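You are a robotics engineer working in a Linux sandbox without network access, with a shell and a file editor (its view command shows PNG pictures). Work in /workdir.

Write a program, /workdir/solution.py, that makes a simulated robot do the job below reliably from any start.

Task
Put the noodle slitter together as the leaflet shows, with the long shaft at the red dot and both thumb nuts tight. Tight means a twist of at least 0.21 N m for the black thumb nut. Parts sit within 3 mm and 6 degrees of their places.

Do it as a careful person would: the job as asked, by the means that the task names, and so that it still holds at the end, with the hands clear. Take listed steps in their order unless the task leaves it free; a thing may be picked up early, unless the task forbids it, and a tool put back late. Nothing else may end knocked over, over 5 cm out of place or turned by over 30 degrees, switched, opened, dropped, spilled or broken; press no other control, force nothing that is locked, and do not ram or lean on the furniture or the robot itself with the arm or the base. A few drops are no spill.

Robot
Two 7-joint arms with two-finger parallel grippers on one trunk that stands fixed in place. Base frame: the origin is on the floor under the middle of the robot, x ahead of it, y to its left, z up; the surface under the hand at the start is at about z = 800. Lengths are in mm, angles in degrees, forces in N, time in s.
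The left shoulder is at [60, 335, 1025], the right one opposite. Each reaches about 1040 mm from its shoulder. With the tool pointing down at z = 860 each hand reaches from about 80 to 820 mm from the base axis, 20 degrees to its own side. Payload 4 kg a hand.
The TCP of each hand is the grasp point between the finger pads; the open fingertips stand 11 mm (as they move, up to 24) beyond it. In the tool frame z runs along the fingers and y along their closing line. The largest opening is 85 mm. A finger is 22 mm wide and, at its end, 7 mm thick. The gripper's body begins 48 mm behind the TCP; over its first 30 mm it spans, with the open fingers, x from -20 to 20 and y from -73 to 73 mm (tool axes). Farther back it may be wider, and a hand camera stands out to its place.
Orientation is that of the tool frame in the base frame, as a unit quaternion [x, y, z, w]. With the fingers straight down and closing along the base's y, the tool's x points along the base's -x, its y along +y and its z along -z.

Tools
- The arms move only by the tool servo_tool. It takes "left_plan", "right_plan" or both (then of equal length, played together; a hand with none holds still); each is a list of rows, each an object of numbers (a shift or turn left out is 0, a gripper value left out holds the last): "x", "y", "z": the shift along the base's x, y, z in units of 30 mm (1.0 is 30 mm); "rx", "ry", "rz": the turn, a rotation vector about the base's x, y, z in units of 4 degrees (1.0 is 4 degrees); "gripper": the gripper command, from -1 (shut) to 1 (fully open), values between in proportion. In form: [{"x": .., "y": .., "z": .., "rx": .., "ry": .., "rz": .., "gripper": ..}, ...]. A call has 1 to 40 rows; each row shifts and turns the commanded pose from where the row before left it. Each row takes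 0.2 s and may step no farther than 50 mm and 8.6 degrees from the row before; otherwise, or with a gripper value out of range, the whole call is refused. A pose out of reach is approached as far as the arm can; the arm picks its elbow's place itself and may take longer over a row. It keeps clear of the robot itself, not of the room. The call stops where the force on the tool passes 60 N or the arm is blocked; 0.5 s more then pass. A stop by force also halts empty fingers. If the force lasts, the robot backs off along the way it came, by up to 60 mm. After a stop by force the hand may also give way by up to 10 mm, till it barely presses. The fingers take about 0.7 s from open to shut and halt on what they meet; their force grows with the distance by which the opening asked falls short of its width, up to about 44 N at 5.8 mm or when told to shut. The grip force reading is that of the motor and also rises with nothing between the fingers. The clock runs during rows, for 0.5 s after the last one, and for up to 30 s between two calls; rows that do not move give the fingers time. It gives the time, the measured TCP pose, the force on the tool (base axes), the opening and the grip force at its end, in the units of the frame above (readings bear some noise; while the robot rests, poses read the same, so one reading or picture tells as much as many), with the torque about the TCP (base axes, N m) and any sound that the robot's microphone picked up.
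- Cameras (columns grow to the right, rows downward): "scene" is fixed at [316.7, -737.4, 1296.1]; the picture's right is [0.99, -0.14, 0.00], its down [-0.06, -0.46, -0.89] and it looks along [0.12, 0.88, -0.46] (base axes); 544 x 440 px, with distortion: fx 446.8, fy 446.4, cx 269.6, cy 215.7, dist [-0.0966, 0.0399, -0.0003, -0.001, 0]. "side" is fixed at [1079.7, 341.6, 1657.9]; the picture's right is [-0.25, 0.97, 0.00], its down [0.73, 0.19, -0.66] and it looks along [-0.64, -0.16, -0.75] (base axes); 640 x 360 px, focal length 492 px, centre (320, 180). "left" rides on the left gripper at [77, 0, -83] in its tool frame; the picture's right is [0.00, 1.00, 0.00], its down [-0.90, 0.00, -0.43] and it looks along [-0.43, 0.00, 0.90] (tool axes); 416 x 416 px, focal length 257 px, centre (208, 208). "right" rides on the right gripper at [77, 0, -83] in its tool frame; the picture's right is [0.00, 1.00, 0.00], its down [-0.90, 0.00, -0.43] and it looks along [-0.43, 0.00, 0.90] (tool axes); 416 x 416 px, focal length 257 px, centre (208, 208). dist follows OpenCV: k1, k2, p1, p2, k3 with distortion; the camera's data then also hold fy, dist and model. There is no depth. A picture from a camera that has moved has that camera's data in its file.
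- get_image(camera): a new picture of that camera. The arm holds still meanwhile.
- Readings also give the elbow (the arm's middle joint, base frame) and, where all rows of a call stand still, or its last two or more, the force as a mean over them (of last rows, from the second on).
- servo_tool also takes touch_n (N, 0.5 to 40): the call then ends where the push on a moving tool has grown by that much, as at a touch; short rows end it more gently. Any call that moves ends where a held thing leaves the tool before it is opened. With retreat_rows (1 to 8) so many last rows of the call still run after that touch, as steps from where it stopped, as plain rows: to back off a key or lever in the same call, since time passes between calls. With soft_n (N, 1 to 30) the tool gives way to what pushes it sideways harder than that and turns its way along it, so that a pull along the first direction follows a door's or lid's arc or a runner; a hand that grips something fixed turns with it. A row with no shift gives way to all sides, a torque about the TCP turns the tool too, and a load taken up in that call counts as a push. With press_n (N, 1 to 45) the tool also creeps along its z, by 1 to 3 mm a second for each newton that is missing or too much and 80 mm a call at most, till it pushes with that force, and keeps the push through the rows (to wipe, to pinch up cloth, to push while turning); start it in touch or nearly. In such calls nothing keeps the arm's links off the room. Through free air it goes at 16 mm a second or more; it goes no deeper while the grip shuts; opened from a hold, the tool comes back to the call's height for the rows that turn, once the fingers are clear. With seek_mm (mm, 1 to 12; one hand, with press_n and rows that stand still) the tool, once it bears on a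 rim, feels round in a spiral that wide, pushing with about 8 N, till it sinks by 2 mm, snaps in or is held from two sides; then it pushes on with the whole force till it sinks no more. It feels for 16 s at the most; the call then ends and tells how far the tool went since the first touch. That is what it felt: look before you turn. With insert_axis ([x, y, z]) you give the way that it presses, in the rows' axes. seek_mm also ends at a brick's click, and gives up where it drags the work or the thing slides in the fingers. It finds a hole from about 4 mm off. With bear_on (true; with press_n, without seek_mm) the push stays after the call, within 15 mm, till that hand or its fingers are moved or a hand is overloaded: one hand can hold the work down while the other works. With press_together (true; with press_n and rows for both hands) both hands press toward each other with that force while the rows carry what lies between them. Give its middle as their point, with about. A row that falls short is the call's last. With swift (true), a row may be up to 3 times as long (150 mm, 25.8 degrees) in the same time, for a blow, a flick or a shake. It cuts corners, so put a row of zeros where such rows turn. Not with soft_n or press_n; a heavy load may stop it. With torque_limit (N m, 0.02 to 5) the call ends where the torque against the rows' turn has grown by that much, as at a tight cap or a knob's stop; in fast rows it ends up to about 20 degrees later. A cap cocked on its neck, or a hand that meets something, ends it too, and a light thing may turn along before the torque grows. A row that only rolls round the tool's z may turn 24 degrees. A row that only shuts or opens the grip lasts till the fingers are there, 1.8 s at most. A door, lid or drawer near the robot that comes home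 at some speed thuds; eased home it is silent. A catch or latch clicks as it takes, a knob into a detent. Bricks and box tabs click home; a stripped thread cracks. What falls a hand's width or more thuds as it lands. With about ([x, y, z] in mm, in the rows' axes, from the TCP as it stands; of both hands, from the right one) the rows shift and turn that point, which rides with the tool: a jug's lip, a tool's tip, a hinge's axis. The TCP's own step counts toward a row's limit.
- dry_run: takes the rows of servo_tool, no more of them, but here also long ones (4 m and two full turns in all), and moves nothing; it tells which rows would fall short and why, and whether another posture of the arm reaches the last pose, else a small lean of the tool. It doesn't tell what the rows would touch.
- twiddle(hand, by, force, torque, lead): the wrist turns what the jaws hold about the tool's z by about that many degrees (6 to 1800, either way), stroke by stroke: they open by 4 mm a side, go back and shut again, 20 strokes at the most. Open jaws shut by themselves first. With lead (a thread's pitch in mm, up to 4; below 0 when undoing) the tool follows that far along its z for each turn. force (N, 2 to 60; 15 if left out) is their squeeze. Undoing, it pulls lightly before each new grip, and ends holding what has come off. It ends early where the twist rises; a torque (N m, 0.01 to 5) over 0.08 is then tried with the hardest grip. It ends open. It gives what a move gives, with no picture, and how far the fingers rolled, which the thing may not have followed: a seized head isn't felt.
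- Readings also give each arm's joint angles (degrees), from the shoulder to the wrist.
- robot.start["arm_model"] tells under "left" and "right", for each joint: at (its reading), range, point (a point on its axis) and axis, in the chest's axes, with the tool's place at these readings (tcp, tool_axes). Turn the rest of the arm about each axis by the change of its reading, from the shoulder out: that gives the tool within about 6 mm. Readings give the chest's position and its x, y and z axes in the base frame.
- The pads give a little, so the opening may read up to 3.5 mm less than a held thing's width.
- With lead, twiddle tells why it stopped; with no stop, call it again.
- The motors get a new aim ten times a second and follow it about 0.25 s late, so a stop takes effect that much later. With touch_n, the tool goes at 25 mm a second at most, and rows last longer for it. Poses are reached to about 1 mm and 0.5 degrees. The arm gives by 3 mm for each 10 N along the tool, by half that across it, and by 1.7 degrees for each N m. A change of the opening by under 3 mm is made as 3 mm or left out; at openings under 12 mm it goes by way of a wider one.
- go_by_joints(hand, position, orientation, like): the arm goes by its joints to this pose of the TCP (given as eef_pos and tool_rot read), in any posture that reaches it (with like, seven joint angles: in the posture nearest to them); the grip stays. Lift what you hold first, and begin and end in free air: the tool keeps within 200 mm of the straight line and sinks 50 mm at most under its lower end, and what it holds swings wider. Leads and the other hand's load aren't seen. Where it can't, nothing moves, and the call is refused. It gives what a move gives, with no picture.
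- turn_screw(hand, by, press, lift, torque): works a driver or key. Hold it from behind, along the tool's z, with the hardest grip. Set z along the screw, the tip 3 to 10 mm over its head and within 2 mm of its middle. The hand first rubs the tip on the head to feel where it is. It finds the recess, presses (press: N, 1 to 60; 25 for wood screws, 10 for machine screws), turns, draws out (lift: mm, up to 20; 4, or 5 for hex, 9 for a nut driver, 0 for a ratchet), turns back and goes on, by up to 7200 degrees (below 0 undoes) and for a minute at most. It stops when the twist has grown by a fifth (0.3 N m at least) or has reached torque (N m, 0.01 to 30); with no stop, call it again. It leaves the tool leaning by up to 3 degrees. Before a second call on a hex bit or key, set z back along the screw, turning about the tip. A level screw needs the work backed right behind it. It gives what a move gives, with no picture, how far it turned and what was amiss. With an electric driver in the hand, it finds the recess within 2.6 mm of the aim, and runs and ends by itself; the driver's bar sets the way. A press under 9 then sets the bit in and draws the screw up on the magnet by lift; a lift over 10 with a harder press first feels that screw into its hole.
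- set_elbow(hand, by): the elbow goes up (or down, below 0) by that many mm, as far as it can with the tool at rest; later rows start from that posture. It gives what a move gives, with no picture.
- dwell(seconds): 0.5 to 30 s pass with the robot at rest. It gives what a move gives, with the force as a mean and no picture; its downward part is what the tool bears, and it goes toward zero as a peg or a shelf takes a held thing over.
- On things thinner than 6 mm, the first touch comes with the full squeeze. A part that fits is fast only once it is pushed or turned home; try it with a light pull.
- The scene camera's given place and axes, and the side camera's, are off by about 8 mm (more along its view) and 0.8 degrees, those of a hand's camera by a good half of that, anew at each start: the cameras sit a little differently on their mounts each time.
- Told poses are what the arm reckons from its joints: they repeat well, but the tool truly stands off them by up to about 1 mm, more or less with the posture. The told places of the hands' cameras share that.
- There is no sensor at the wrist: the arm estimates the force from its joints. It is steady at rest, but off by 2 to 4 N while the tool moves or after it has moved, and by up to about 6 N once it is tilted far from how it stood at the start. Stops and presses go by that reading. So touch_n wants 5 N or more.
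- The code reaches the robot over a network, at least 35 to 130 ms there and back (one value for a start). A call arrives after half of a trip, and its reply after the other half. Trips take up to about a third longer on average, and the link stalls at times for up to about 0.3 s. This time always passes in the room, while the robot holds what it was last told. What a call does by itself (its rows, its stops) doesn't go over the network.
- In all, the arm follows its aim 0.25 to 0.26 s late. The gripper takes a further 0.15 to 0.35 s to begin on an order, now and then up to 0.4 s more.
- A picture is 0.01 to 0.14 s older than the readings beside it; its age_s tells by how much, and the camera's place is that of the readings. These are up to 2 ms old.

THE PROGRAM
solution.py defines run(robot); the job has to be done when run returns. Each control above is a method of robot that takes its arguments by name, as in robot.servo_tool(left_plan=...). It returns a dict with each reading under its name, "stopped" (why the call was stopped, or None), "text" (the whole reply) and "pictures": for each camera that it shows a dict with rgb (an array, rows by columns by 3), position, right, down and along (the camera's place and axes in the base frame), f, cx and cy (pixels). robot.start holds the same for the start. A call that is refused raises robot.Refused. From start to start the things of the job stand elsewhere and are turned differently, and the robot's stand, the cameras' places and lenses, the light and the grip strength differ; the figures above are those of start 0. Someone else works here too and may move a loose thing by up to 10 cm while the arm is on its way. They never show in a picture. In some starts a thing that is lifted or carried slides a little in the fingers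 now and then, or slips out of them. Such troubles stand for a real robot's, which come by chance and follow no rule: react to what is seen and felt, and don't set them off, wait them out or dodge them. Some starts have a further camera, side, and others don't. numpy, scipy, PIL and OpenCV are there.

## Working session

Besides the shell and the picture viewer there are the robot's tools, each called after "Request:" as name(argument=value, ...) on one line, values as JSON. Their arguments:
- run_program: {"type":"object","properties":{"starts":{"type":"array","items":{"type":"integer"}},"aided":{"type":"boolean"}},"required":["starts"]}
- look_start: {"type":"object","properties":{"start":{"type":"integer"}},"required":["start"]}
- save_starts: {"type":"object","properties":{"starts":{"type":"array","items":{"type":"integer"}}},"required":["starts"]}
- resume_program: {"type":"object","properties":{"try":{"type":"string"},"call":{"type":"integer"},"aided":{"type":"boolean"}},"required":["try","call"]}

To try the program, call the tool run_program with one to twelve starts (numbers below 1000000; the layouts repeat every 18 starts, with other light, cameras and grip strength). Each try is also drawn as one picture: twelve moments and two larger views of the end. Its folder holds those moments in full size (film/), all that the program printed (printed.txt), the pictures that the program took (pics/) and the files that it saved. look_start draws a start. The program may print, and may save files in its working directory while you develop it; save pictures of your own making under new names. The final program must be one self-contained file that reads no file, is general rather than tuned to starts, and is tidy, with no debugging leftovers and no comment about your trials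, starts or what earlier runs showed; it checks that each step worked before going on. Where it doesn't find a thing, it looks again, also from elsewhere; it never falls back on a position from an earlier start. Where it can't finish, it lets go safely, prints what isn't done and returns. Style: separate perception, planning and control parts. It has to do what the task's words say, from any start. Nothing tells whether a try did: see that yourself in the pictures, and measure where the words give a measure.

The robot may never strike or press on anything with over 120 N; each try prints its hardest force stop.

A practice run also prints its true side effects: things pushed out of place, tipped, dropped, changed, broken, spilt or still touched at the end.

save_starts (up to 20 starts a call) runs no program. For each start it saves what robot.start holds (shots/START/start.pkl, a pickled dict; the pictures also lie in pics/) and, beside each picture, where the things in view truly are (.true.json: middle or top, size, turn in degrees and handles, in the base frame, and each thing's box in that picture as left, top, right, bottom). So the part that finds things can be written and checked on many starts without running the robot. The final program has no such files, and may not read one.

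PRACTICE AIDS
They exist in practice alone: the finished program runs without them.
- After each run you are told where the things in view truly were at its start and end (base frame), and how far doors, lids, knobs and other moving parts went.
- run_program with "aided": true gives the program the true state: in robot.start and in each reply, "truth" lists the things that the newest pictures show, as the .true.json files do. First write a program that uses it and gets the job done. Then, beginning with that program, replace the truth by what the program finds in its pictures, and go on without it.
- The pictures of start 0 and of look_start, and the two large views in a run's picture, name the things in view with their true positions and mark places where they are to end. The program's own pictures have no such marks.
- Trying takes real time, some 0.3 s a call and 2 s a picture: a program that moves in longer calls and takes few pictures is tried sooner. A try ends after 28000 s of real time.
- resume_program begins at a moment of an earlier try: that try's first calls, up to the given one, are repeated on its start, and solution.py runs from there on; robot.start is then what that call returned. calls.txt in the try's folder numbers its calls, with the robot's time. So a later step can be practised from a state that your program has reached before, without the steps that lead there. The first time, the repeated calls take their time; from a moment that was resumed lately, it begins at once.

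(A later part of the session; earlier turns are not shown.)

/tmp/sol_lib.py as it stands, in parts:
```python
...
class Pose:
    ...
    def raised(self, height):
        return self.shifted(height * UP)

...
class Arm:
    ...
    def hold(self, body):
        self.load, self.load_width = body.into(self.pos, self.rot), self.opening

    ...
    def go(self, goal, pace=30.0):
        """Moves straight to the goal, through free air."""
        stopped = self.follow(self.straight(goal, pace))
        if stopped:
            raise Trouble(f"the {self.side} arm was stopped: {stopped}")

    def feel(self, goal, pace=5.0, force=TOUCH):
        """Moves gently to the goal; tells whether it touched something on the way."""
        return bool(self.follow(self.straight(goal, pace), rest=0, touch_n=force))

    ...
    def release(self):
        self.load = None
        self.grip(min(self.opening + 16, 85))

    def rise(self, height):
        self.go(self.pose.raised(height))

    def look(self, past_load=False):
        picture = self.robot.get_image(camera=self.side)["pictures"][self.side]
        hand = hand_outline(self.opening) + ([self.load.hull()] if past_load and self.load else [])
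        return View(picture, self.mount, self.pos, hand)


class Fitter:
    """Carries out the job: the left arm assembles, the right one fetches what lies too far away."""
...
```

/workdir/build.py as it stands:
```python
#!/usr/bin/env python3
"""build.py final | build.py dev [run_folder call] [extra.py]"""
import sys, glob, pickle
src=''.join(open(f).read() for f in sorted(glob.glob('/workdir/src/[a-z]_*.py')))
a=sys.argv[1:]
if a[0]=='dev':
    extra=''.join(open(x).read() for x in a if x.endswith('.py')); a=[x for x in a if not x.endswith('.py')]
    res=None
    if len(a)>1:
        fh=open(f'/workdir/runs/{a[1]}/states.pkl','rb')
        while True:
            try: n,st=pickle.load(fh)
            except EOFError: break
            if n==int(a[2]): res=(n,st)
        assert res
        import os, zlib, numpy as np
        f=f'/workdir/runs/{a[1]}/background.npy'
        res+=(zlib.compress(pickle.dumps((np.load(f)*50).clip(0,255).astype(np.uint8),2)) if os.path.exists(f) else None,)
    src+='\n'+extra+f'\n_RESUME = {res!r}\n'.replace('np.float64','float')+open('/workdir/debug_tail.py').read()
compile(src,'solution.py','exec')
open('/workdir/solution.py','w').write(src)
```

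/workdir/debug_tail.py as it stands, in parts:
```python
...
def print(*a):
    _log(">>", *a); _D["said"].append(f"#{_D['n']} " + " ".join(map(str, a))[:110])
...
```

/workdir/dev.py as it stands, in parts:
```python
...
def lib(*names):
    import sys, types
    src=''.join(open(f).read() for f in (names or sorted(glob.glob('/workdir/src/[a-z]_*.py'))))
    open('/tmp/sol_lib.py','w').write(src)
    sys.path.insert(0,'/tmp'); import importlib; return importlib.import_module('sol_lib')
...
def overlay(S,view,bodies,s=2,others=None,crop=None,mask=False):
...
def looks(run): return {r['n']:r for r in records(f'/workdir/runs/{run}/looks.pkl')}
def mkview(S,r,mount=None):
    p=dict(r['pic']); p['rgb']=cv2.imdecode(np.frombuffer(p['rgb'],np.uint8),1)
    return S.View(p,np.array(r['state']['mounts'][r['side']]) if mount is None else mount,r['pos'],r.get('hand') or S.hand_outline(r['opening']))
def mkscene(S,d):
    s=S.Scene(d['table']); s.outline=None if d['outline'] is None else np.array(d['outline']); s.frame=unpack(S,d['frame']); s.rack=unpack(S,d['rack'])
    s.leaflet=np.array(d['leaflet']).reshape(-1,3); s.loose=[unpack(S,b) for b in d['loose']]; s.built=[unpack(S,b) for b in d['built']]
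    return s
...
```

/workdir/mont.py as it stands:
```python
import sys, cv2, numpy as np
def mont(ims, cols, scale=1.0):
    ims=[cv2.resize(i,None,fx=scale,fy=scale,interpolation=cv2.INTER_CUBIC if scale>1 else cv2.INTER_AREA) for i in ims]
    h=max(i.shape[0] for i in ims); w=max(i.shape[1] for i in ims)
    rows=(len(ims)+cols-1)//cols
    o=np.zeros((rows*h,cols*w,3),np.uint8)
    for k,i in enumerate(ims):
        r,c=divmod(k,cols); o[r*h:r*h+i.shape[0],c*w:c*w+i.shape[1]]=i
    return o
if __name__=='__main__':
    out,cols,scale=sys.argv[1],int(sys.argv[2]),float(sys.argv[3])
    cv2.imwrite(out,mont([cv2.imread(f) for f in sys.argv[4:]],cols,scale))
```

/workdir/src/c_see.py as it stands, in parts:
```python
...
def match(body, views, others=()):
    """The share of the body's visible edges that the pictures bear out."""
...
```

View /workdir/runs/023_start53/film.png

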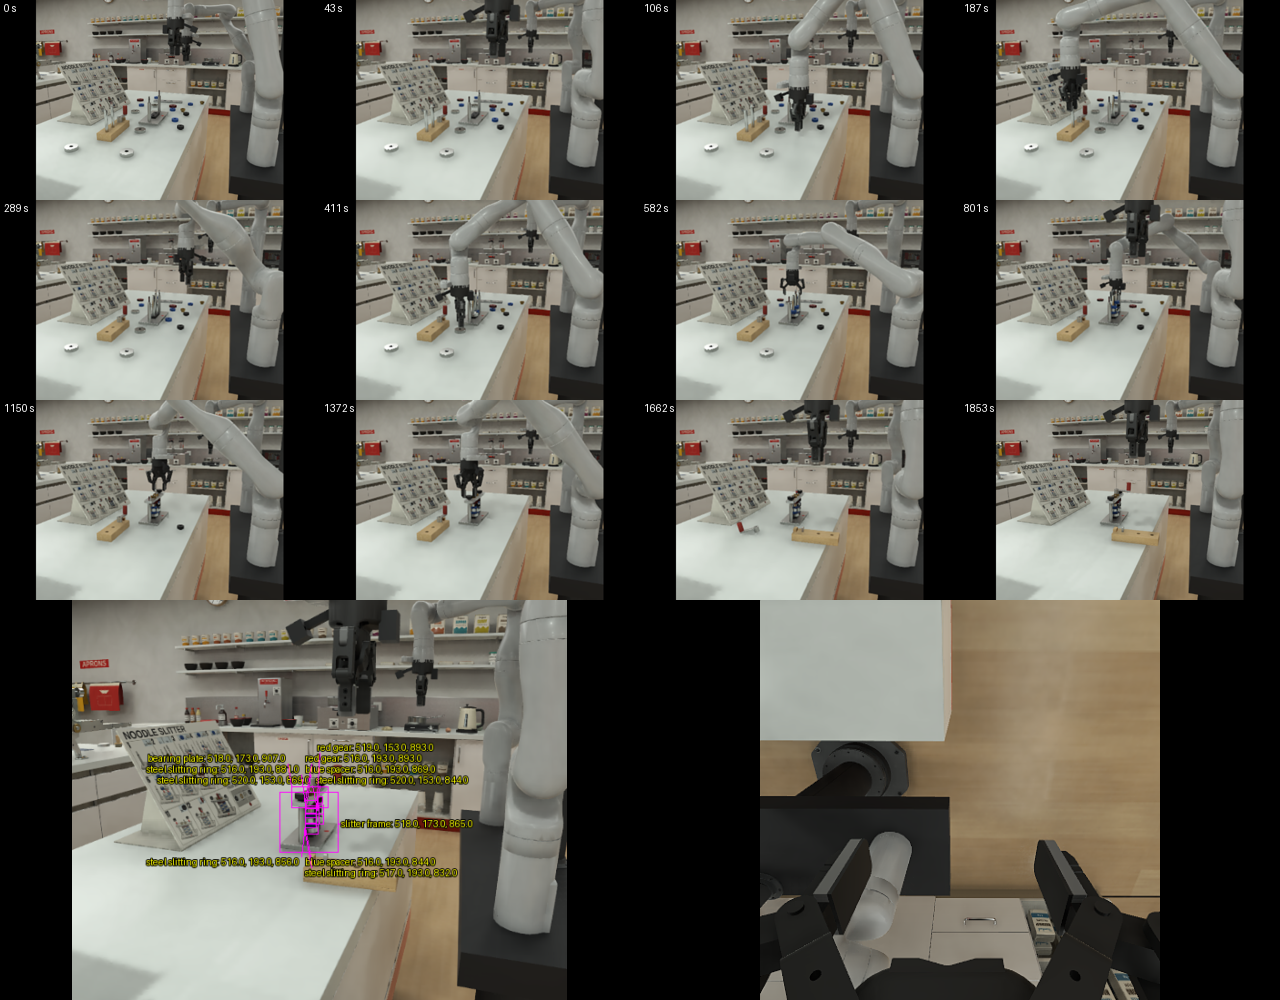

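```bash
cd /workdir; cat dev.py; sed -n 560,580p runs/023_start53/calls.txt | cut -c1-250
```

```text
import json, glob, numpy as np, cv2
from scipy.spatial.transform import Rotation as Rot
np.set_printoptions(precision=2,suppress=True,linewidth=200)
def load(path):
    d=json.load(open(path[:-4]+'.json'))
    for k in ('position','right','down','along'): d[k]=np.array(d[k])
    d['rgb']=cv2.imread(path)[...,::-1].copy(); d['path']=path
    return d
def grid(img,x0,y0,x1,y1,s=8,step=10):
    c=cv2.resize(img[y0:y1,x0:x1,::-1],None,fx=s,fy=s,interpolation=cv2.INTER_CUBIC)
    for x in range((x0//step+1)*step,x1,step):
        X=int((x-x0+.5)*s); cv2.line(c,(X,0),(X,8),(0,255,255),1); cv2.putText(c,str(x),(X-12,20),0,.35,(0,255,255))
    for y in range((y0//step+1)*step,y1,step):
        Y=int((y-y0+.5)*s); cv2.line(c,(0,Y),(8,Y),(0,255,255),1); cv2.putText(c,str(y),(10,Y+4),0,.35,(0,255,255))
    return c
import pickle, time
from mont import mont
def lib(*names):
    import sys, types
    src=''.join(open(f).read() for f in (names or sorted(glob.glob('/workdir/src/[a-z]_*.py'))))
    open('/tmp/sol_lib.py','w').write(src)
    sys.path.insert(0,'/tmp'); import importlib; return importlib.import_module('sol_lib')
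def truth(s):
    return json.load(open(f'/workdir/shots/{s%18}/pics/000_scene.true.json'))['things']
def overlay(S,view,bodies,s=2,others=None,crop=None,mask=False):
    im=cv2.resize(view.rgb[...,::-1].clip(0,255).astype(np.uint8),None,fx=s,fy=s,interpolation=cv2.INTER_CUBIC)
    if mask:
        m=cv2.resize(view.clear,None,fx=s,fy=s)<0.5; im[m,1]=np.minimum(im[m,1].astype(int)+50,255)
    for b in bodies:
        _,px,_=S.visible_edges(b,view,bodies if others is None else others)
        for p in px: cv2.circle(im,tuple(((p+.5)*s*16-8).round().astype(int)),12,(0,255,0),-1,cv2.LINE_AA,4)
    if crop is not None:
        c=((view.project(crop[0])+.5)*s).astype(int); r=crop[1]
        im=cv2.copyMakeBorder(im,r,r,r,r,0); c=np.clip(c,0,int(416*s)); im=im[c[1]:c[1]+2*r,c[0]:c[0]+2*r]
    return im
def records(path):
    out=[]
    with open(path,'rb') as fh:
        while True:
            try: out.append(pickle.load(fh))
            except EOFError: return out
def unpack(S,t): return None if t is None else S.Body(t[0],np.array(t[1]),Rot.from_quat(t[2]))
def looks(run): return {r['n']:r for r in records(f'/workdir/runs/{run}/looks.pkl')}
def mkview(S,r,mount=None):
    p=dict(r['pic']); p['rgb']=cv2.imdecode(np.frombuffer(p['rgb'],np.uint8),1)
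    return S.View(p,np.array(r['state']['mounts'][r['side']]) if mount is None else mount,r['pos'],r.get('hand') or S.hand_outline(r['opening']))
def mkscene(S,d):
    s=S.Scene(d['table']); s.outline=None if d['outline'] is None else np.array(d['outline']); s.frame=unpack(S,d['frame']); s.rack=unpack(S,d['rack'])
    s.leaflet=np.array(d['leaflet']).reshape(-1,3); s.loose=[unpack(S,b) for b in d['loose']]; s.built=[unpack(S,b) for b in d['built']]
    return s
def raw(r): return cv2.imdecode(np.frombuffer(r['pic']['rgb'],np.uint8),1)[...,::-1]
560 1503.1 s servo_tool
561 1505.2 s servo_tool
562 1505.3 s get_image
563 1508.0 s servo_tool
564 1508.0 s get_image
565 1509.2 s servo_tool
566 1510.8 s servo_tool
567 1512.3 s servo_tool
568 1513.7 s servo_tool
569 1518.7 s servo_tool
570 1518.7 s get_image
571 1520.0 s servo_tool
572 1521.3 s servo_tool
573 1523.0 s servo_tool
574 1524.0 s dwell
575 1525.6 s servo_tool
576 1526.7 s servo_tool
577 1528.5 s servo_tool
578 1528.5 s get_image
579 1530.1 s servo_tool
580 1537.3 s servo_tool
```

```bash
cd /workdir; python3 - <<'E'
import glob,re,json,numpy as np
rows={}
for f in sorted(glob.glob('runs/*/log.txt')):
    s=int(re.search(r'start(\d+)',f).group(1))
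    for l in open(f):
        if l.startswith('  stock'):
            m=re.findall(r'array\(\[([^\]]*)\]\), ([-\d.]+)',l)
            if len(m)==2:
                p=np.array([float(x) for x in m[0][0].split(',')]); y=float(m[0][1]); rows[s]=(p,y,m[1]); break
for s in sorted(rows,key=lambda s:(s%18,s)):
    p,y,r=rows[s]; d=max(np.hypot(*(p[:2]+k*75*np.array([np.cos(np.radians(y)),np.sin(np.radians(y))])-[60,335])) for k in (1,-1))
    print(s%18,s,p.round(),y,'far stud',round(d),'wrist',round(np.hypot(d,p[2]+150+309.5-1025)))
E
ls shots; grep -A16 "step 17 build" runs/023_start51/log.txt | cut -c1-250
```

```text
0 18 [543. 162. 795.] -45.8 far stud 581 wrist 625
0 36 [542. 163. 795.] -45.3 far stud 580 wrist 624
0 54 [542. 164. 795.] -45.4 far stud 580 wrist 624
1 19 [564. 165. 798.] 2.9 far stud 602 wrist 646
1 37 [564. 165. 796.] 3.1 far stud 602 wrist 645
1 55 [564. 164. 796.] 3.0 far stud 603 wrist 645
2 20 [432. 238. 796.] -66.5 far stud 434 wrist 492
2 38 [431. 238. 796.] -66.7 far stud 434 wrist 491
2 56 [432. 239. 795.] -66.4 far stud 434 wrist 491
3 21 [430.  91. 794.] 77.9 far stud 475 wrist 527
3 39 [429.  91. 795.] 77.8 far stud 475 wrist 528
3 57 [429.  91. 795.] 77.9 far stud 475 wrist 528
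4 22 [503. 240. 796.] 8.0 far stud 524 wrist 572
4 40 [503. 238. 795.] 8.0 far stud 524 wrist 572
4 58 [503. 239. 795.] 8.0 far stud 524 wrist 572
5 23 [444. 220. 796.] -174.9 far stud 471 wrist 524
5 41 [444. 219. 798.] -174.9 far stud 471 wrist 526
6 24 [548.  92. 794.] -29.7 far stud 620 wrist 661
6 42 [548.  93. 797.] -29.8 far stud 620 wrist 662
7 25 [485. 186. 796.] -94.1 far stud 476 wrist 529
7 43 [485. 186. 797.] -93.9 far stud 476 wrist 529
8 26 [525. 102. 798.] -144.4 far stud 559 wrist 605
8 44 [525. 103. 797.] -144.3 far stud 559 wrist 604
9 27 [427. 204. 796.] 89.3 far stud 421 wrist 480
9 45 [428. 203. 794.] 89.2 far stud 421 wrist 479
10 28 [489. 200. 795.] -91.7 far stud 475 wrist 528
10 46 [488. 200. 794.] -91.6 far stud 475 wrist 527
11 29 [552.  96. 793.] -86.4 far stud 587 wrist 630
11 47 [551.  95. 794.] -86.4 far stud 587 wrist 630
12 30 [659. 180. 798.] -110.1 far stud 631 wrist 672
12 48 [663. 180. 794.] -110.1 far stud 634 wrist 674
13 31 [440. 219. 797.] -98.4 far stud 415 wrist 475
13 49 [440. 219. 793.] -98.5 far stud 415 wrist 473
14 32 [463. 216. 792.] -9.9 far stud 495 wrist 544
14 50 [463. 215. 794.] -9.7 far stud 495 wrist 545
15 33 [617.  54. 793.] -0.8 far stud 692 wrist 729
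15 51 [618.  53. 793.] -1.0 far stud 693 wrist 730
16 34 [451. 131. 794.] -92.1 far stud 478 wrist 530
16 52 [453. 130. 793.] -92.5 far stud 480 wrist 531
17 35 [523. 175. 796.] -88.4 far stud 521 wrist 570
17 53 [521. 174. 798.] -88.8 far stud 520 wrist 569
0
1
10
11
12
13
14
15
16
17
2
3
4
5
6
7
8
9
== call 468 t=945.6 step 17 build nut
  fit#470 refit_loose nut m=0.77 pos [568.72 -42.87 800.09] d [0.1  1.12 0.  ] yaw -0.0 (-0.0) tilt 0.0
  #472 servo_tool {'touch_n': 8.0} pos [568.7, -42.8, 828.2] F [0.1, 1.0, 0.8] Tz 0.04 w 48.3 stop=  
  #473 grip 0 -> 30.1 pos [568.5 -43.2 829.6]
  fit#476 find_load nut m=0.76 pos [659.62  55.48 959.99] d [-0.   -0.02  0.  ] yaw 88.6 (+0.0) tilt 0.1
  fit#476 find_load nut m=0.76 pos [659.49  55.49 959.83] d [-0.12 -0.02 -0.17] yaw 88.6 (+0.0) tilt 0.2
  fit#476 trim_frame frame m=0.67 pos [615.51  55.25 800.09] d [ 0.19 -0.5   0.  ] yaw -1.0 (+0.0) tilt 0.0 TRUE [616.0, 56.0, 865.0] foot 800.0 yaw -1.0 tilt 0
  tip#476 stud tip m=0.68 off [ 0.43 -0.46  0.  ] yaw 0.0
  #478 line_up in 1: err [-0.14  0.26 -1.1 ] yaw -0.23 lean 0.1
  #479 servo_tool {'touch_n': 6} pos [691.1, 53.9, 949.3] F [0.4, 1.4, 0.4] Tz 0.03 w 30.1 stop=row 8 (left hand): TOUCH  
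  #481 twiddle {'by': 1800, 'force': 15, 'torque': 0.35, 'lead': 1.25} pos [690.6, 54.0, 948.9] F [0.4, 0.9, -2.2] Tz 0.11 w 44.8 stop=  fingers rolled: 900.0 | strokes: 6
  #482 twiddle {'by': 1800, 'force': 15, 'torque': 0.35, 'lead': 1.25} pos [690.4, 54.0, 947.4] F [0.5, -1.2, -0.5] Tz 0.07 w 44.8 stop=  fingers rolled: 720.0 | strokes: 5
  #483 twiddle {'by': 1800, 'force': 15, 'torque': 0.35, 'lead': 1.25} pos [690.8, 53.7, 946.9] F [-0.9, -0.2, -2.3] Tz -0.03 w 44.5 stop=the twist at the wrist rose to the torque asked for  fingers rolled: 553.0 | strokes: 6
  #485 grip 0 -> 29.1 pos [690.5  53.8 946.6]
  #487 grip 45 -> 45.1 pos [691.   53.9 946.6]
  #489 NOT AT left goal [690.04  28.9  985.09] yaw 179.0 lean 0.0 off [-11.74   5.8   -0.39] turn [-0.12 -0.23  0.  ] joints [ 26.  67.   6.   2.  -6. 110. -24.]
  #491 untwist left load=None [ 26.  67.   6.   2.  -6. 110. -24.] -> [25. 12.  0. 76.  0. 92.  0.]
```

```bash
cd /workdir; cat > x_one.py <<'E'
def _exp(self):
    arm, scene = self.arm, self.scene
    part = scene.loose[0]
    arm.hold(part); scene.loose.remove(part)
    start = arm.pose
    for h in (0, 5, 12, 20, 30, 45):
        if h: arm.go(start.raised(h), 10)
        v = arm.look(); r = arm.robot.dwell(seconds=0.5)
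        print(h, "rack match", round(match(scene.rack, [v], [arm.held]), 2), r["left_ft_force"], r["left_wrist_torque"], arm.opening)
    arm.feel(start); arm.release(); arm.rise(70)
Fitter.assemble = _exp
E
python3 build.py dev 023_start53 562 x_one.py
```

```text
(no output)
```

Request:
resume_program(try="023_start53", call=567, aided=true)

```text
start 53: the program ran to its end; ended at 1537 s after 23 calls; force stops 0; side effects: none; picture: runs/024_start53/film.png
truly, at the start (base frame, mm): slitter frame middle [522.0, 175.0, 865.0], turned -89.0 degrees; short shaft middle [614.0, 449.0, 861.0], turned -87.0 degrees; long shaft middle [617.0, 399.0, 871.0], turned -87.0 degrees; steel slitting ring middle [524.0, 345.0, 806.0], turned -113.0 degrees; blue spacer middle [656.0, -239.0, 806.0], turned -140.0 degrees; steel slitting ring middle [680.0, 570.0, 806.0], turned -161.0 degrees; blue spacer middle [476.0, 8.0, 806.0], turned -99.0 degrees; steel slitting ring middle [488.0, 535.0, 806.0], turned 22.0 degrees; blue spacer middle [676.0, -23.0, 806.0], turned 43.0 degrees; steel slitting ring middle [596.0, -37.0, 806.0], turned 104.0 degrees; blue spacer middle [421.0, 172.0, 806.0], turned 16.0 degrees; steel slitting ring middle [654.0, 112.0, 806.0], turned 110.0 degrees; blue spacer middle [404.0, -141.0, 806.0], turned -98.0 degrees; red gear middle [493.0, -62.0, 806.0], turned 27.0 degrees; red gear middle [735.0, -140.0, 806.0], turned 165.0 degrees; bearing plate middle [553.0, -165.0, 805.0], turned -170.0 degrees
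truly, at the end (base frame, mm): slitter frame middle [522.0, 175.0, 865.0], turned -89.0 degrees; short shaft middle [521.0, 195.0, 869.0], turned 109.0 degrees; long shaft middle [522.0, 155.0, 879.0], turned -174.0 degrees; steel slitting ring middle [522.0, 156.0, 844.0], turned 130.0 degrees; blue spacer middle [522.0, 155.0, 881.0], turned 175.0 degrees; steel slitting ring middle [522.0, 155.0, 869.0], turned 96.0 degrees; blue spacer middle [521.0, 195.0, 844.0], turned -141.0 degrees; steel slitting ring middle [521.0, 195.0, 856.0], turned -99.0 degrees; blue spacer middle [520.0, 195.0, 869.0], turned -2.0 degrees; steel slitting ring middle [520.0, 195.0, 881.0], turned 75.0 degrees; blue spacer middle [522.0, 155.0, 832.0], turned 152.0 degrees; steel slitting ring middle [521.0, 195.0, 832.0], turned 37.0 degrees; blue spacer middle [522.0, 155.0, 857.0], turned -130.0 degrees; red gear middle [521.0, 195.0, 893.0], turned -9.0 degrees; red gear middle [522.0, 155.0, 893.0], turned 136.0 degrees; bearing plate middle [521.0, 175.0, 907.0], turned 92.0 degrees
#564 0 rack match 0.42 [-0.7, -1.1, -1.5] [0.23, -0.17, 0.01] 22.0
#567 5 rack match 0.45 [-0.9, -0.7, -1.4] [0.25, -0.21, 0.06] 22.0
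#570 12 rack match 0.3 [0.2, -1.0, -2.1] [0.41, 0.04, 0.06] 22.0
#573 20 rack match 0.29 [-1.0, -0.9, -2.0] [0.26, -0.03, 0.07] 22.0
#576 30 rack match 0.45 [-1.0, -0.5, -3.2] [0.2, -0.11, 0.05] 22.0
#579 45 rack match 0.29 [-1.5, -1.5, -1.8] [0.35, -0.15, 0.11] 22.0
#585 Not fitted: crank
END calls 585 t 1537.4 pecks [] untwists None
```

```bash
cd /workdir; cat mont.py; python3 - <<'E'
from dev import *
S=lib(); L=looks('024_start53'); ims=[]
for n,r in L.items():
    v=mkview(S,r); sc=mkscene(S,r['state']); ims.append(overlay(S,v,[sc.rack],1))
cv2.imwrite('v/a.png',np.vstack([np.hstack(ims[:3]),np.hstack(ims[3:6])]))
E
grep -v "servo_tool {}" runs/024_start53/log.txt | cut -c1-200; ls runs/024_start53/film
```

```text
import sys, cv2, numpy as np
def mont(ims, cols, scale=1.0):
    ims=[cv2.resize(i,None,fx=scale,fy=scale,interpolation=cv2.INTER_CUBIC if scale>1 else cv2.INTER_AREA) for i in ims]
    h=max(i.shape[0] for i in ims); w=max(i.shape[1] for i in ims)
    rows=(len(ims)+cols-1)//cols
    o=np.zeros((rows*h,cols*w,3),np.uint8)
    for k,i in enumerate(ims):
        r,c=divmod(k,cols); o[r*h:r*h+i.shape[0],c*w:c*w+i.shape[1]]=i
    return o
if __name__=='__main__':
    out,cols,scale=sys.argv[1],int(sys.argv[2]),float(sys.argv[3])
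    cv2.imwrite(out,mont([cv2.imread(f) for f in sys.argv[4:]],cols,scale))
>> 0 rack match 0.42 [-0.7, -1.1, -1.5] [0.23, -0.17, 0.01] 22.0
>> 5 rack match 0.45 [-0.9, -0.7, -1.4] [0.25, -0.21, 0.06] 22.0
>> 12 rack match 0.3 [0.2, -1.0, -2.1] [0.41, 0.04, 0.06] 22.0
>> 20 rack match 0.29 [-1.0, -0.9, -2.0] [0.26, -0.03, 0.07] 22.0
>> 30 rack match 0.45 [-1.0, -0.5, -3.2] [0.2, -0.11, 0.05] 22.0
>> 45 rack match 0.29 [-1.5, -1.5, -1.8] [0.35, -0.15, 0.11] 22.0
  #580 servo_tool {'touch_n': 8.0} pos [619.1, 338.3, 860.5] F [-1.8, 0.5, -0.6] Tz 0.09 w 22.0 stop=  
  release crank at [-160.13  102.83   29.73]
  #581 grip 38 -> 38.0 pos [619.2 338.1 860.5]
  #583 grip 72 -> 72.0 pos [ 329.9 -479.8 1119.4]
  #584 grip 54 -> 54.0 pos [619.1 338.1 930.1]
>> Not fitted: crank
END calls 585 t 1537.4 seeks []
00_0s.png
01_43s.png
02_72s.png
03_168s.png
04_243s.png
05_324s.png
06_456s.png
07_582s.png
08_801s.png
09_1150s.png
10_1276s.png
11_1537s.png
```

View /workdir/v/a.png

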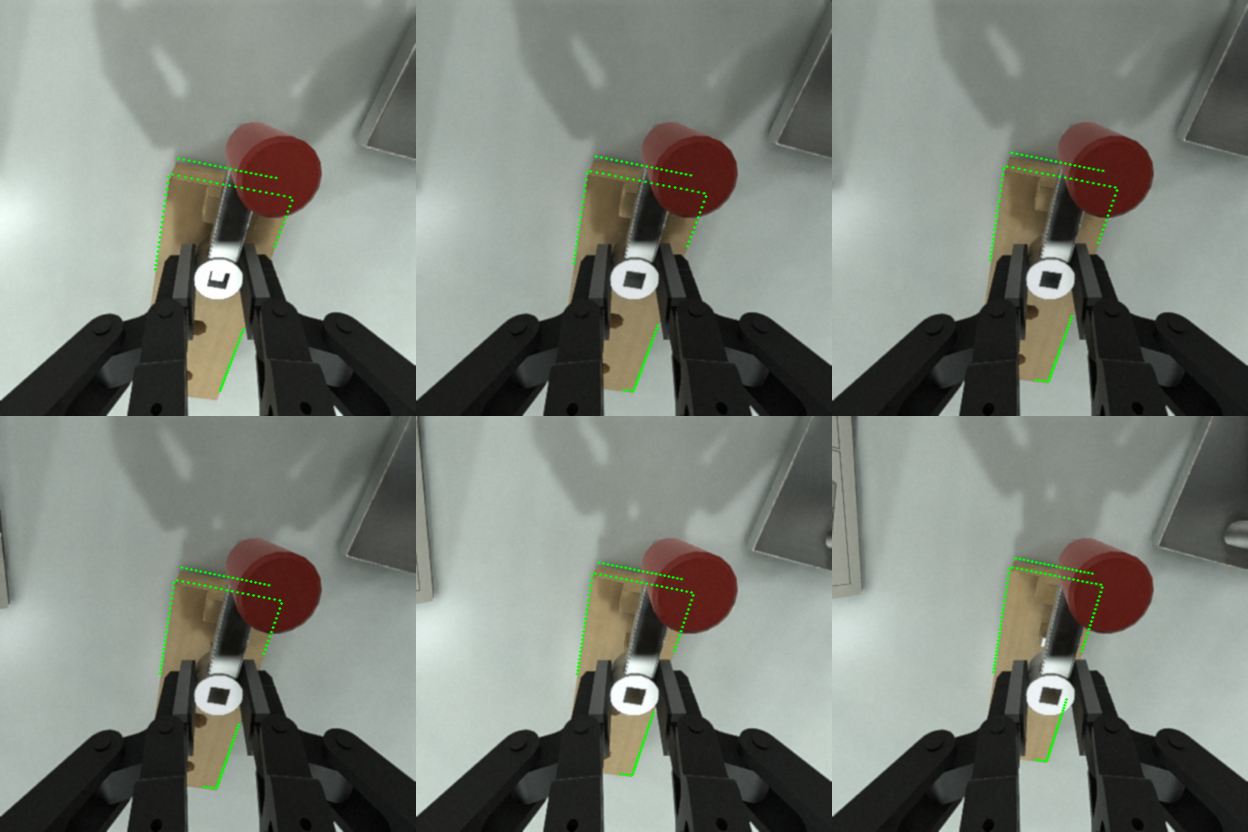

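```bash
cd /workdir; cat > x_one.py <<'E'
def _exp(self):
    arm, scene = self.arm, self.scene
    part = scene.loose[0]; part.pos[2] += 30
    arm.hold(part); scene.loose.remove(part)
    start = arm.pose
    def shot(h):
        v = arm.look(); r = arm.robot.dwell(seconds=0.5)
        print(h, "rack match", round(match(scene.rack, [v], [arm.held]), 2), r["left_eef_pos"], r["left_ft_force"], r["left_wrist_torque"], arm.opening)
    shot(30)
    arm.go(start.raised(15), 10); shot(45)
    arm.feel(start.raised(-32), 3); shot(0)
    arm.go(start.raised(-22), 2); shot(8)
    arm.go(start.raised(-12), 2); shot(18)
    arm.go(start, 2); shot(30)
    arm.feel(start.raised(-32), 3); arm.release(); arm.rise(70)
Fitter.assemble = _exp
E
python3 build.py dev 023_start53 562 x_one.py
```

```text
(no output)
```

Request:
resume_program(try="023_start53", call=568, aided=true)

```text
start 53: the program ran to its end; ended at 1545 s after 23 calls; force stops 0; side effects: none; picture: runs/025_start53/film.png
truly, at the start (base frame, mm): slitter frame middle [522.0, 175.0, 865.0], turned -89.0 degrees; short shaft middle [614.0, 449.0, 861.0], turned -87.0 degrees; long shaft middle [617.0, 399.0, 871.0], turned -87.0 degrees; steel slitting ring middle [524.0, 345.0, 806.0], turned -113.0 degrees; blue spacer middle [656.0, -239.0, 806.0], turned -140.0 degrees; steel slitting ring middle [680.0, 570.0, 806.0], turned -161.0 degrees; blue spacer middle [476.0, 8.0, 806.0], turned -99.0 degrees; steel slitting ring middle [488.0, 535.0, 806.0], turned 22.0 degrees; blue spacer middle [676.0, -23.0, 806.0], turned 43.0 degrees; steel slitting ring middle [596.0, -37.0, 806.0], turned 104.0 degrees; blue spacer middle [421.0, 172.0, 806.0], turned 16.0 degrees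; steel slitting ring middle [654.0, 112.0, 806.0], turned 110.0 degrees; blue spacer middle [404.0, -141.0, 806.0], turned -98.0 degrees; red gear middle [493.0, -62.0, 806.0], turned 27.0 degrees; red gear middle [735.0, -140.0, 806.0], turned 165.0 degrees; bearing plate middle [553.0, -165.0, 805.0], turned -170.0 degrees
truly, at the end (base frame, mm): slitter frame middle [522.0, 175.0, 865.0], turned -89.0 degrees; long shaft middle [522.0, 155.0, 879.0], turned -174.0 degrees; steel slitting ring middle [522.0, 156.0, 844.0], turned 130.0 degrees; blue spacer middle [522.0, 155.0, 881.0], turned 175.0 degrees; steel slitting ring middle [522.0, 155.0, 869.0], turned 96.0 degrees; blue spacer middle [521.0, 195.0, 844.0], turned -141.0 degrees; steel slitting ring middle [521.0, 195.0, 856.0], turned -99.0 degrees; blue spacer middle [520.0, 195.0, 869.0], turned -2.0 degrees; steel slitting ring middle [520.0, 195.0, 881.0], turned 75.0 degrees; steel slitting ring middle [521.0, 195.0, 832.0], turned 37.0 degrees; red gear middle [521.0, 195.0, 893.0], turned -9.0 degrees; red gear middle [522.0, 155.0, 893.0], turned 136.0 degrees; bearing plate middle [521.0, 175.0, 907.0], turned 92.0 degrees; brass bush middle [522.0, 155.0, 912.0], turned -140.0 degrees; brass bush middle [521.0, 196.0, 912.0], turned 68.0 degrees; slitter crank middle [625.0, 310.0, 857.0], turned 8.0 degrees
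#564 30 rack match 0.04 [620.0, 338.2, 891.2] [-1.5, -0.1, -4.4] [-0.01, -0.19, 0.06] 22.0
#567 45 rack match 0.05 [619.7, 338.3, 905.9] [-0.7, -2.0, -4.2] [0.33, -0.11, 0.01] 22.0
#570 0 rack match 0.35 [620.8, 337.9, 860.1] [-0.1, -0.9, -1.8] [0.14, -0.09, 0.23] 21.7
#573 8 rack match 0.17 [619.2, 338.6, 869.0] [-0.4, -0.7, -1.8] [0.18, 0.06, 0.0] 21.7
#576 18 rack match 0.33 [619.7, 337.8, 878.8] [-2.0, 0.1, -2.3] [0.04, -0.28, 0.01] 21.7
#579 30 rack match 0.22 [620.0, 338.0, 891.7] [-1.3, -0.1, -2.2] [0.15, -0.22, 0.18] 21.7
#585 Not fitted: crank
END calls 585 t 1544.6 pecks [] untwists None
```

```bash
cd /workdir; python3 - <<'E'
from dev import *
S=lib(); L=looks('025_start53'); ims=[]
for n,r in L.items():
    v=mkview(S,r); sc=mkscene(S,r['state']); ims.append(overlay(S,v,[sc.rack],1))
cv2.imwrite('v/a.png',mont(ims,3))
E
```

```text
(no output)
```

View /workdir/v/a.png

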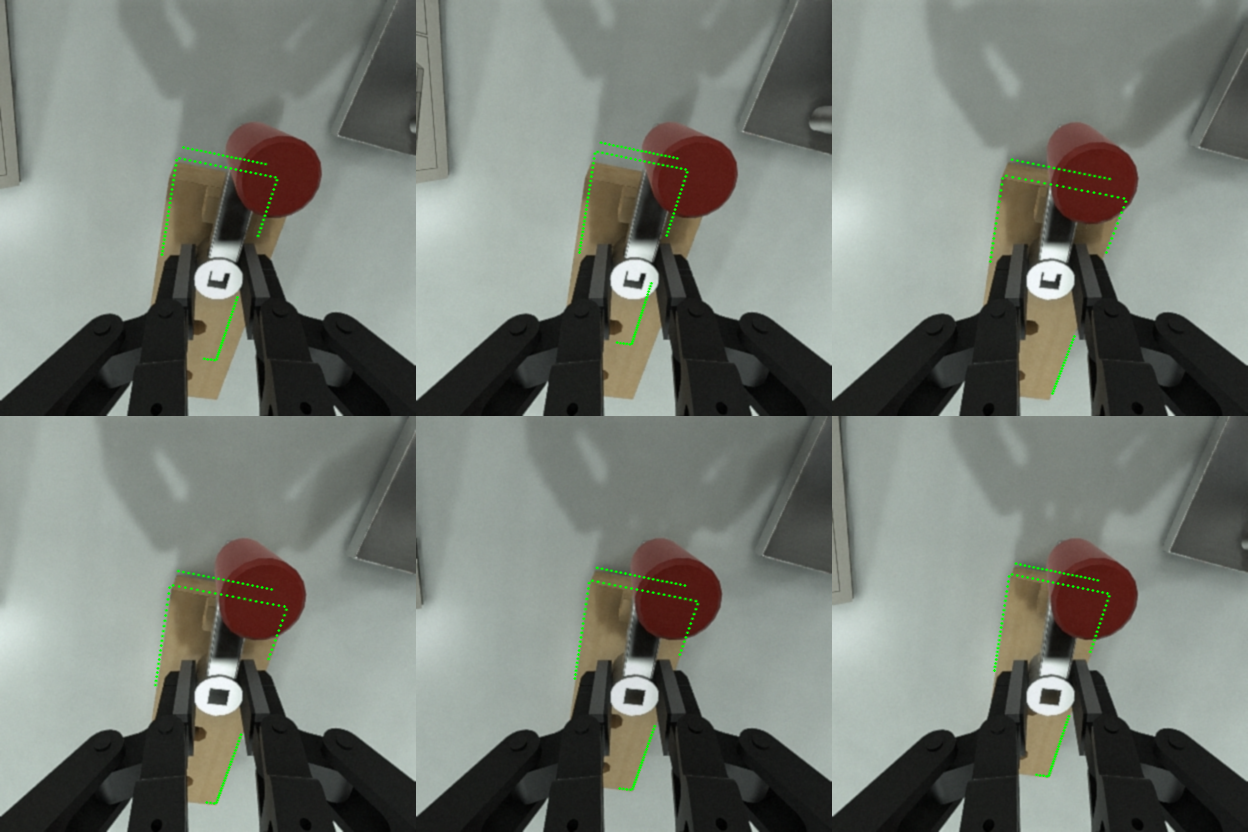

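```bash
cd /workdir; for r in 58 52; do awk '/step 17 build/,0' runs/023_start$r/log.txt | grep -v "grip\|release\|refit_loose" | cut -c1-210; done
```

```text
== call 414 t=797.8 step 17 build nut
  #418 servo_tool {'touch_n': 8.0} pos [311.7, 171.8, 828.6] F [-0.6, 1.2, -1.2] Tz 0.01 w 48.5 stop=  
  fit#422 find_load nut m=0.69 pos [544.21 246.68 960.39] d [-0.01  0.06  0.  ] yaw 37.7 (+0.0) tilt 0.4
  fit#422 find_load nut m=0.71 pos [544.06 246.67 960.49] d [-0.16  0.05  0.1 ] yaw 37.7 (+0.0) tilt 0.8
  fit#422 trim_frame frame m=0.46 pos [500.24 239.66 799.79] d [ 0.08 -0.57  0.  ] yaw 8.2 (+0.0) tilt 0.0 TRUE [503.0, 239.0, 865.0] foot 800.0 yaw 8.0 tilt 0
  tip#422 stud tip m=0.46 off [ 0.61 -2.63  0.  ] yaw -0.0
  #424 line_up in 1: err [-0.21 -0.02 -0.2 ] yaw 0.04 lean -0.4
  #425 servo_tool {'touch_n': 6} pos [575.5, 247.8, 957.0] F [-0.1, 1.8, -0.3] Tz -0.15 w 28.8 stop=row 5 (left hand): TOUCH  
  #430 line_up in 3: err [-0.13 -0.02  0.4 ] yaw -0.20 lean -0.4
  #431 servo_tool {'touch_n': 6} pos [574.1, 247.7, 957.4] F [1.2, 1.0, -0.1] Tz -0.05 w 28.8 stop=row 4 (left hand): TOUCH  
  #434 line_up in 1: err [-0.4   0.08 -0.2 ] yaw 0.26 lean -0.4
  #435 servo_tool {'touch_n': 6} pos [577.0, 248.0, 957.4] F [0.0, 1.3, 1.1] Tz -0.2 w 28.8 stop=row 4 (left hand): TOUCH  
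  #438 line_up in 1: err [-0.4  -0.13 -0.2 ] yaw 0.15 lean -0.4
  #439 servo_tool {'touch_n': 6} pos [575.5, 245.9, 957.3] F [0.7, 0.1, -0.4] Tz -0.18 w 28.8 stop=row 4 (left hand): TOUCH  
  #442 line_up in 1: err [-0.23 -0.11  0.2 ] yaw 0.04 lean -0.4
  #443 servo_tool {'touch_n': 6} pos [575.2, 249.0, 948.1] F [-0.6, 2.0, 1.5] Tz -0.15 w 28.8 stop=row 10 (left hand): TOUCH  
  #445 twiddle {'by': 1800, 'force': 15, 'torque': 0.35, 'lead': 1.25} pos [576.8, 249.3, 944.9] F [0.2, 0.9, -0.6] Tz -0.07 w 44.5 stop=  fingers rolled: 930.0 | strokes: 6
  #446 twiddle {'by': 1800, 'force': 15, 'torque': 0.35, 'lead': 1.25} pos [576.7, 249.3, 942.7] F [-1.5, 1.9, 0.2] Tz 0.04 w 44.5 stop=  fingers rolled: 720.0 | strokes: 5
  #447 twiddle {'by': 1800, 'force': 15, 'torque': 0.35, 'lead': 1.25} pos [577.3, 249.7, 941.9] F [0.5, 1.2, -0.3] Tz -0.14 w 44.5 stop=the twist at the wrist rose to the torque asked for  fingers rolled: 502.
  fit#454 refit_frame frame m=0.57 pos [499.57 239.91 799.79] d [-0.66  0.25  0.  ] yaw 7.8 (-0.5) tilt 0.0 TRUE [503.0, 239.0, 865.0] foot 800.0 yaw 8.0 tilt 0
  fit#454 find_built nut m=0.65 pos [574.9  249.16 911.17] d [ 1.07 -1.29 -0.62] yaw 8.1 (+0.0) tilt 0.2
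  fit#454 find_built nut m=0.65 pos [575.49 249.1  912.38] d [ 1.66 -1.34 -5.41] yaw 8.1 (+0.0) tilt 0.1
== call 454 t=1027.8 step 18 build nut
  #458 servo_tool {'touch_n': 8.0} pos [269.4, 1.4, 828.4] F [1.1, 0.0, -0.2] Tz 0.04 w 48.5 stop=  
  fit#462 find_load nut m=0.22 pos [396.15 225.84 959.39] d [-0.01  0.05  0.  ] yaw 67.8 (+0.0) tilt 0.2
  fit#462 find_load nut m=0.59 pos [395.77 225.8  960.83] d [-0.38  0.01  1.44] yaw 67.8 (-0.0) tilt 0.5
  fit#462 trim_frame frame m=0.50 pos [500.03 240.04 799.79] d [0.45 0.13 0.  ] yaw 8.1 (+0.0) tilt 0.0 TRUE [503.0, 239.0, 865.0] foot 800.0 yaw 8.0 tilt 0
  tip#462 stud tip m=0.51 off [-0.  -2.3  0. ] yaw 0.0
  #464 line_up in 1: err [-0.01  0.16  0.1 ] yaw -0.05 lean 0.0
  #465 servo_tool {'touch_n': 6} pos [426.8, 227.4, 957.6] F [0.3, 1.6, 0.6] Tz -0.18 w 30.0 stop=row 5 (left hand): TOUCH  
  #472 line_up in 5: err [ 0.08 -0.04  0.  ] yaw 0.19 lean 0.0
  #473 servo_tool {'touch_n': 6} pos [424.9, 227.2, 958.5] F [0.7, -0.3, 1.6] Tz -0.15 w 30.0 stop=row 4 (left hand): TOUCH  
  #476 line_up in 1: err [ 0.31 -0.23 -0.2 ] yaw -0.28 lean 0.0
  #477 servo_tool {'touch_n': 6} pos [428.2, 227.2, 958.0] F [1.9, 1.8, 0.9] Tz -0.05 w 30.0 stop=row 4 (left hand): TOUCH  
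  #480 line_up in 1: err [0.51 0.25 0.1 ] yaw 0.19 lean 0.0
  #481 servo_tool {'touch_n': 6} pos [426.2, 226.0, 958.4] F [0.5, 1.7, 0.1] Tz 0.01 w 30.0 stop=row 5 (left hand): TOUCH  
  #488 line_up in 5: err [0.07 0.08 0.1 ] yaw 0.19 lean 0.0
  #489 servo_tool {'touch_n': 6} pos [426.8, 228.2, 949.0] F [-0.1, 1.0, -0.4] Tz 0.05 w 30.0 stop=row 10 (left hand): TOUCH  
  #491 twiddle {'by': 1800, 'force': 15, 'torque': 0.35, 'lead': 1.25} pos [428.4, 228.5, 945.8] F [0.9, 1.7, -2.5] Tz -0.17 w 44.8 stop=  fingers rolled: 970.0 | strokes: 6
  #492 twiddle {'by': 1800, 'force': 15, 'torque': 0.35, 'lead': 1.25} pos [428.1, 229.5, 943.5] F [2.1, 1.2, -1.3] Tz -0.22 w 44.8 stop=  fingers rolled: 720.0 | strokes: 5
  #493 twiddle {'by': 1800, 'force': 15, 'torque': 0.35, 'lead': 1.25} pos [428.8, 228.9, 941.8] F [0.2, 0.8, -2.3] Tz -0.16 w 45.2 stop=the twist at the wrist rose to the torque asked for  fingers rolled: 476.
  fit#500 refit_frame frame m=0.62 pos [502.04 240.55 799.79] d [2.02 0.51 0.  ] yaw 7.7 (-0.4) tilt 0.0 TRUE [503.0, 239.0, 865.0] foot 800.0 yaw 8.0 tilt 0
  fit#500 find_built nut m=0.60 pos [426.74 228.85 911.09] d [-1.01 -1.45 -0.7 ] yaw 7.9 (-0.0) tilt 0.4
  fit#500 find_built nut m=0.56 pos [427.71 228.82 912.72] d [-0.04 -1.48 -5.07] yaw 7.9 (+0.0) tilt 0.3
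== call 500 t=1271.2 step 19 build crank
  #504 servo_tool {'touch_n': 8.0} pos [569.7, 392.2, 860.2] F [1.6, -0.5, -0.2] Tz 0.03 w 40.0 stop=  
  fit#508 find_load crank m=0.60 pos [483.61 229.61 959.59] d [-0.59 -0.22  0.  ] yaw -81.7 (+0.1) tilt 0.5
  fit#508 find_load crank m=0.70 pos [483.56 230.07 959.91] d [-0.64  0.24  0.32] yaw -82.1 (-0.2) tilt 0.8
  fit#508 trim_frame frame m=0.52 pos [502.56 240.64 799.79] d [0.52 0.08 0.  ] yaw 7.9 (+0.0) tilt 0.0 TRUE [503.0, 239.0, 865.0] foot 800.0 yaw 8.0 tilt 0
  tip#508 square tip m=0.58 off [-0.92  0.33  0.  ] yaw 6.7
  #512 line_up in 3: err [ 0.18 -0.53 -0.01] yaw -0.02 lean 0.1
  #513 servo_tool {'touch_n': 6} pos [522.8, 243.1, 971.3] F [1.3, 0.8, -1.8] Tz -0.2 w 22.0 stop=row 6 (left hand): TOUCH  
  #516 line_up in 1: err [-0.17  0.05 -0.11] yaw 0.07 lean 0.1
  #517 servo_tool {'touch_n': 6} pos [521.7, 244.7, 965.8] F [1.8, -1.7, 0.1] Tz -0.05 w 22.0 stop=  
  #518 servo_tool {'touch_n': 8.0} pos [522.8, 244.2, 953.6] F [-0.1, -0.1, -1.4] Tz -0.17 w 22.0 stop=row 7 (left hand): TOUCH  
  fit#524 refit_frame frame m=0.45 pos [500.28 239.36 799.79] d [-2.27 -1.28  0.  ] yaw 8.3 (+0.4) tilt 0.0 TRUE [503.0, 239.0, 865.0] foot 800.0 yaw 8.0 tilt 0
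  fit#524 find_built crank m=0.57 pos [520.13 241.13 921.19] d [ 0.03 -0.96 -0.6 ] yaw -81.8 (+0.3) tilt 0.9
>> The slitter is assembled.
END calls 527 t 1313.8 seeks [17, 17, 17, 17, 18, 18, 18, 18, 19]
== call 364 t=686.7 step 17 build nut
  #368 servo_tool {'touch_n': 8.0} pos [303.7, 76.4, 828.2] F [-0.1, -0.1, 0.3] Tz 0.21 w 48.0 stop=  
  fit#372 find_load nut m=0.61 pos [451.94  88.06 959.9 ] d [ 0.14 -0.01  0.  ] yaw -47.5 (+0.0) tilt 0.2
  fit#372 find_load nut m=0.76 pos [451.96  87.92 959.31] d [ 0.16 -0.15 -0.58] yaw -47.5 (-0.0) tilt 0.5
  fit#372 trim_frame frame m=0.65 pos [452.58 133.4  799.9 ] d [-0.43  0.11  0.  ] yaw -92.4 (+0.0) tilt 0.0 TRUE [452.0, 132.0, 865.0] foot 800.0 yaw -92.0 tilt 0
  tip#372 stud tip m=0.51 off [ 0.64 -0.1   0.  ] yaw 0.0
  #374 line_up in 1: err [-0.11 -0.14  0.4 ] yaw 0.01 lean 0.2
  #375 servo_tool {'touch_n': 6} pos [449.0, 57.8, 949.8] F [-1.2, -0.7, 2.8] Tz 0.01 w 28.8 stop=row 8 (left hand): TOUCH  
  #377 twiddle {'by': 1800, 'force': 15, 'torque': 0.35, 'lead': 1.25} pos [449.0, 56.9, 946.1] F [-0.3, -1.3, 0.1] Tz 0.13 w 44.0 stop=  fingers rolled: 870.0 | strokes: 6
  #378 twiddle {'by': 1800, 'force': 15, 'torque': 0.35, 'lead': 1.25} pos [448.8, 57.2, 943.0] F [-0.6, 0.0, 0.7] Tz -0.02 w 44.0 stop=  fingers rolled: 720.0 | strokes: 5
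  #379 twiddle {'by': 1800, 'force': 15, 'torque': 0.35, 'lead': 1.25} pos [449.6, 56.7, 941.1] F [-0.6, -0.5, 0.8] Tz 0.1 w 44.0 stop=the twist at the wrist rose to the torque asked for  fingers rolled: 578.0 
  fit#386 refit_frame frame m=0.72 pos [453.03 133.49 799.9 ] d [0.45 0.09 0.  ] yaw -92.3 (+0.1) tilt 0.0 TRUE [452.0, 132.0, 865.0] foot 800.0 yaw -92.0 tilt 0
  fit#386 find_built nut m=0.67 pos [449.98  57.62 912.14] d [-0.01 -0.93  0.25] yaw -92.3 (+0.0) tilt 0.4
  fit#386 find_built nut m=0.67 pos [449.76  57.11 913.14] d [-0.23 -1.44 -4.75] yaw -92.3 (-0.0) tilt 0.2
== call 386 t=903.9 step 18 build nut
  #390 servo_tool {'touch_n': 8.0} pos [266.2, 236.7, 828.4] F [0.3, -1.0, 1.3] Tz -0.01 w 48.4 stop=  
  fit#394 find_load nut m=0.22 pos [458.12 238.09 959.9 ] d [ 0.2  -0.01  0.  ] yaw -62.3 (+0.0) tilt 0.3
  fit#394 find_load nut m=0.81 pos [458.24 238.2  961.2 ] d [0.31 0.1  1.3 ] yaw -62.2 (+0.0) tilt 0.7
  fit#394 trim_frame frame m=0.58 pos [452.47 132.32 799.9 ] d [-0.56 -1.17  0.  ] yaw -92.3 (+0.0) tilt 0.0 TRUE [452.0, 132.0, 865.0] foot 800.0 yaw -92.0 tilt 0
  tip#394 stud tip m=0.44 off [-0.25  0.87  0.  ] yaw 0.0
  #398 line_up in 3: err [-0.08  0.09 -0.  ] yaw -0.43 lean -0.4
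  #399 servo_tool {'touch_n': 6} pos [455.9, 207.3, 956.5] F [0.1, 0.2, 1.0] Tz 0.25 w 29.3 stop=row 5 (left hand): TOUCH  
  #402 line_up in 1: err [ 0.36 -0.01 -0.1 ] yaw 0.05 lean -0.4
  #403 servo_tool {'touch_n': 6} pos [456.7, 208.6, 957.4] F [-1.6, -1.0, 2.0] Tz 0.11 w 29.3 stop=row 4 (left hand): TOUCH  
  #406 line_up in 1: err [ 0.17 -0.01 -0.5 ] yaw 0.05 lean -0.4
  #407 servo_tool {'touch_n': 6} pos [456.6, 205.9, 957.5] F [0.1, 0.1, 2.1] Tz -0.07 w 29.3 stop=row 4 (left hand): TOUCH  
  #410 line_up in 1: err [ 0.21  0.14 -0.4 ] yaw 0.05 lean -0.4
  #411 servo_tool {'touch_n': 6} pos [455.2, 207.3, 947.8] F [-0.7, -0.4, 2.3] Tz 0.02 w 29.3 stop=row 8 (left hand): TOUCH  
  #413 twiddle {'by': 1800, 'force': 15, 'torque': 0.35, 'lead': 1.25} pos [456.2, 207.4, 944.3] F [-0.5, -0.5, -0.5] Tz 0.08 w 44.0 stop=  fingers rolled: 870.0 | strokes: 6
  #414 twiddle {'by': 1800, 'force': 15, 'torque': 0.35, 'lead': 1.25} pos [454.6, 206.6, 940.5] F [-1.0, -0.5, 0.8] Tz 0.07 w 44.0 stop=  fingers rolled: 900.0 | strokes: 6
  #415 twiddle {'by': 1800, 'force': 15, 'torque': 0.35, 'lead': 1.25} pos [455.1, 207.4, 940.3] F [-1.1, 0.2, 1.0] Tz 0.25 w 44.0 stop=the twist at the wrist rose to the torque asked for  fingers rolled: 405.0
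  fit#422 refit_frame frame m=0.62 pos [452.8  132.18 799.9 ] d [ 0.33 -0.14  0.  ] yaw -92.2 (+0.1) tilt 0.0 TRUE [452.0, 132.0, 865.0] foot 800.0 yaw -92.0 tilt 0
  fit#422 find_built nut m=0.80 pos [456.09 207.73 912.27] d [0.28 0.62 0.37] yaw -92.3 (+0.0) tilt 0.3
  fit#422 find_built nut m=0.78 pos [455.88 207.13 913.35] d [ 0.07  0.02 -4.55] yaw -92.3 (-0.0) tilt 0.1
== call 422 t=1136.1 step 19 build crank
  #426 servo_tool {'touch_n': 8.0} pos [595.8, 369.0, 860.9] F [-0.1, -0.1, 1.6] Tz 0.22 w 40.5 stop=  
  fit#430 find_load crank m=0.62 pos [423.41 120.14 960.08] d [0.24 0.96 0.  ] yaw 176.8 (-0.9) tilt 0.1
  fit#430 find_load crank m=0.64 pos [424.19 119.77 961.07] d [1.02 0.6  0.99] yaw 176.4 (-1.3) tilt 2.2
  fit#430 trim_frame frame m=0.64 pos [453.18 132.29 799.9 ] d [0.38 0.11 0.  ] yaw -92.3 (+0.0) tilt 0.0 TRUE [452.0, 132.0, 865.0] foot 800.0 yaw -92.0 tilt 0
  tip#430 square tip m=0.82 off [ 0.14 -2.18  0.  ] yaw -8.9
  #432 line_up in 1: err [-0.08 -0.07 -0.01] yaw -0.09 lean -0.3
  #433 servo_tool {'touch_n': 6} pos [449.9, 111.2, 973.1] F [0.3, 0.0, -1.3] Tz 0.11 w 22.0 stop=row 6 (left hand): TOUCH  
  #438 line_up in 3: err [ 0.13  0.15 -0.51] yaw -0.09 lean -0.3
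  #439 servo_tool {'touch_n': 6} pos [449.3, 111.6, 966.7] F [-0.3, -0.1, 0.9] Tz 0.02 w 22.0 stop=  
  #440 servo_tool {'touch_n': 8.0} pos [450.3, 111.7, 954.5] F [-1.2, 0.9, 1.9] Tz -0.03 w 22.0 stop=row 7 (left hand): TOUCH  
  fit#446 refit_frame frame m=0.68 pos [452.74 133.13 799.9 ] d [-0.44  0.84  0.  ] yaw -92.3 (+0.0) tilt 0.0 TRUE [452.0, 132.0, 865.0] foot 800.0 yaw -92.0 tilt 0
  fit#446 find_built crank m=0.63 pos [450.98 113.86 922.2 ] d [-0.97  0.71  0.3 ] yaw 178.1 (+0.4) tilt 1.0
>> The slitter is assembled.
END calls 449 t 1183.7 seeks [18, 18, 18, 19]
```

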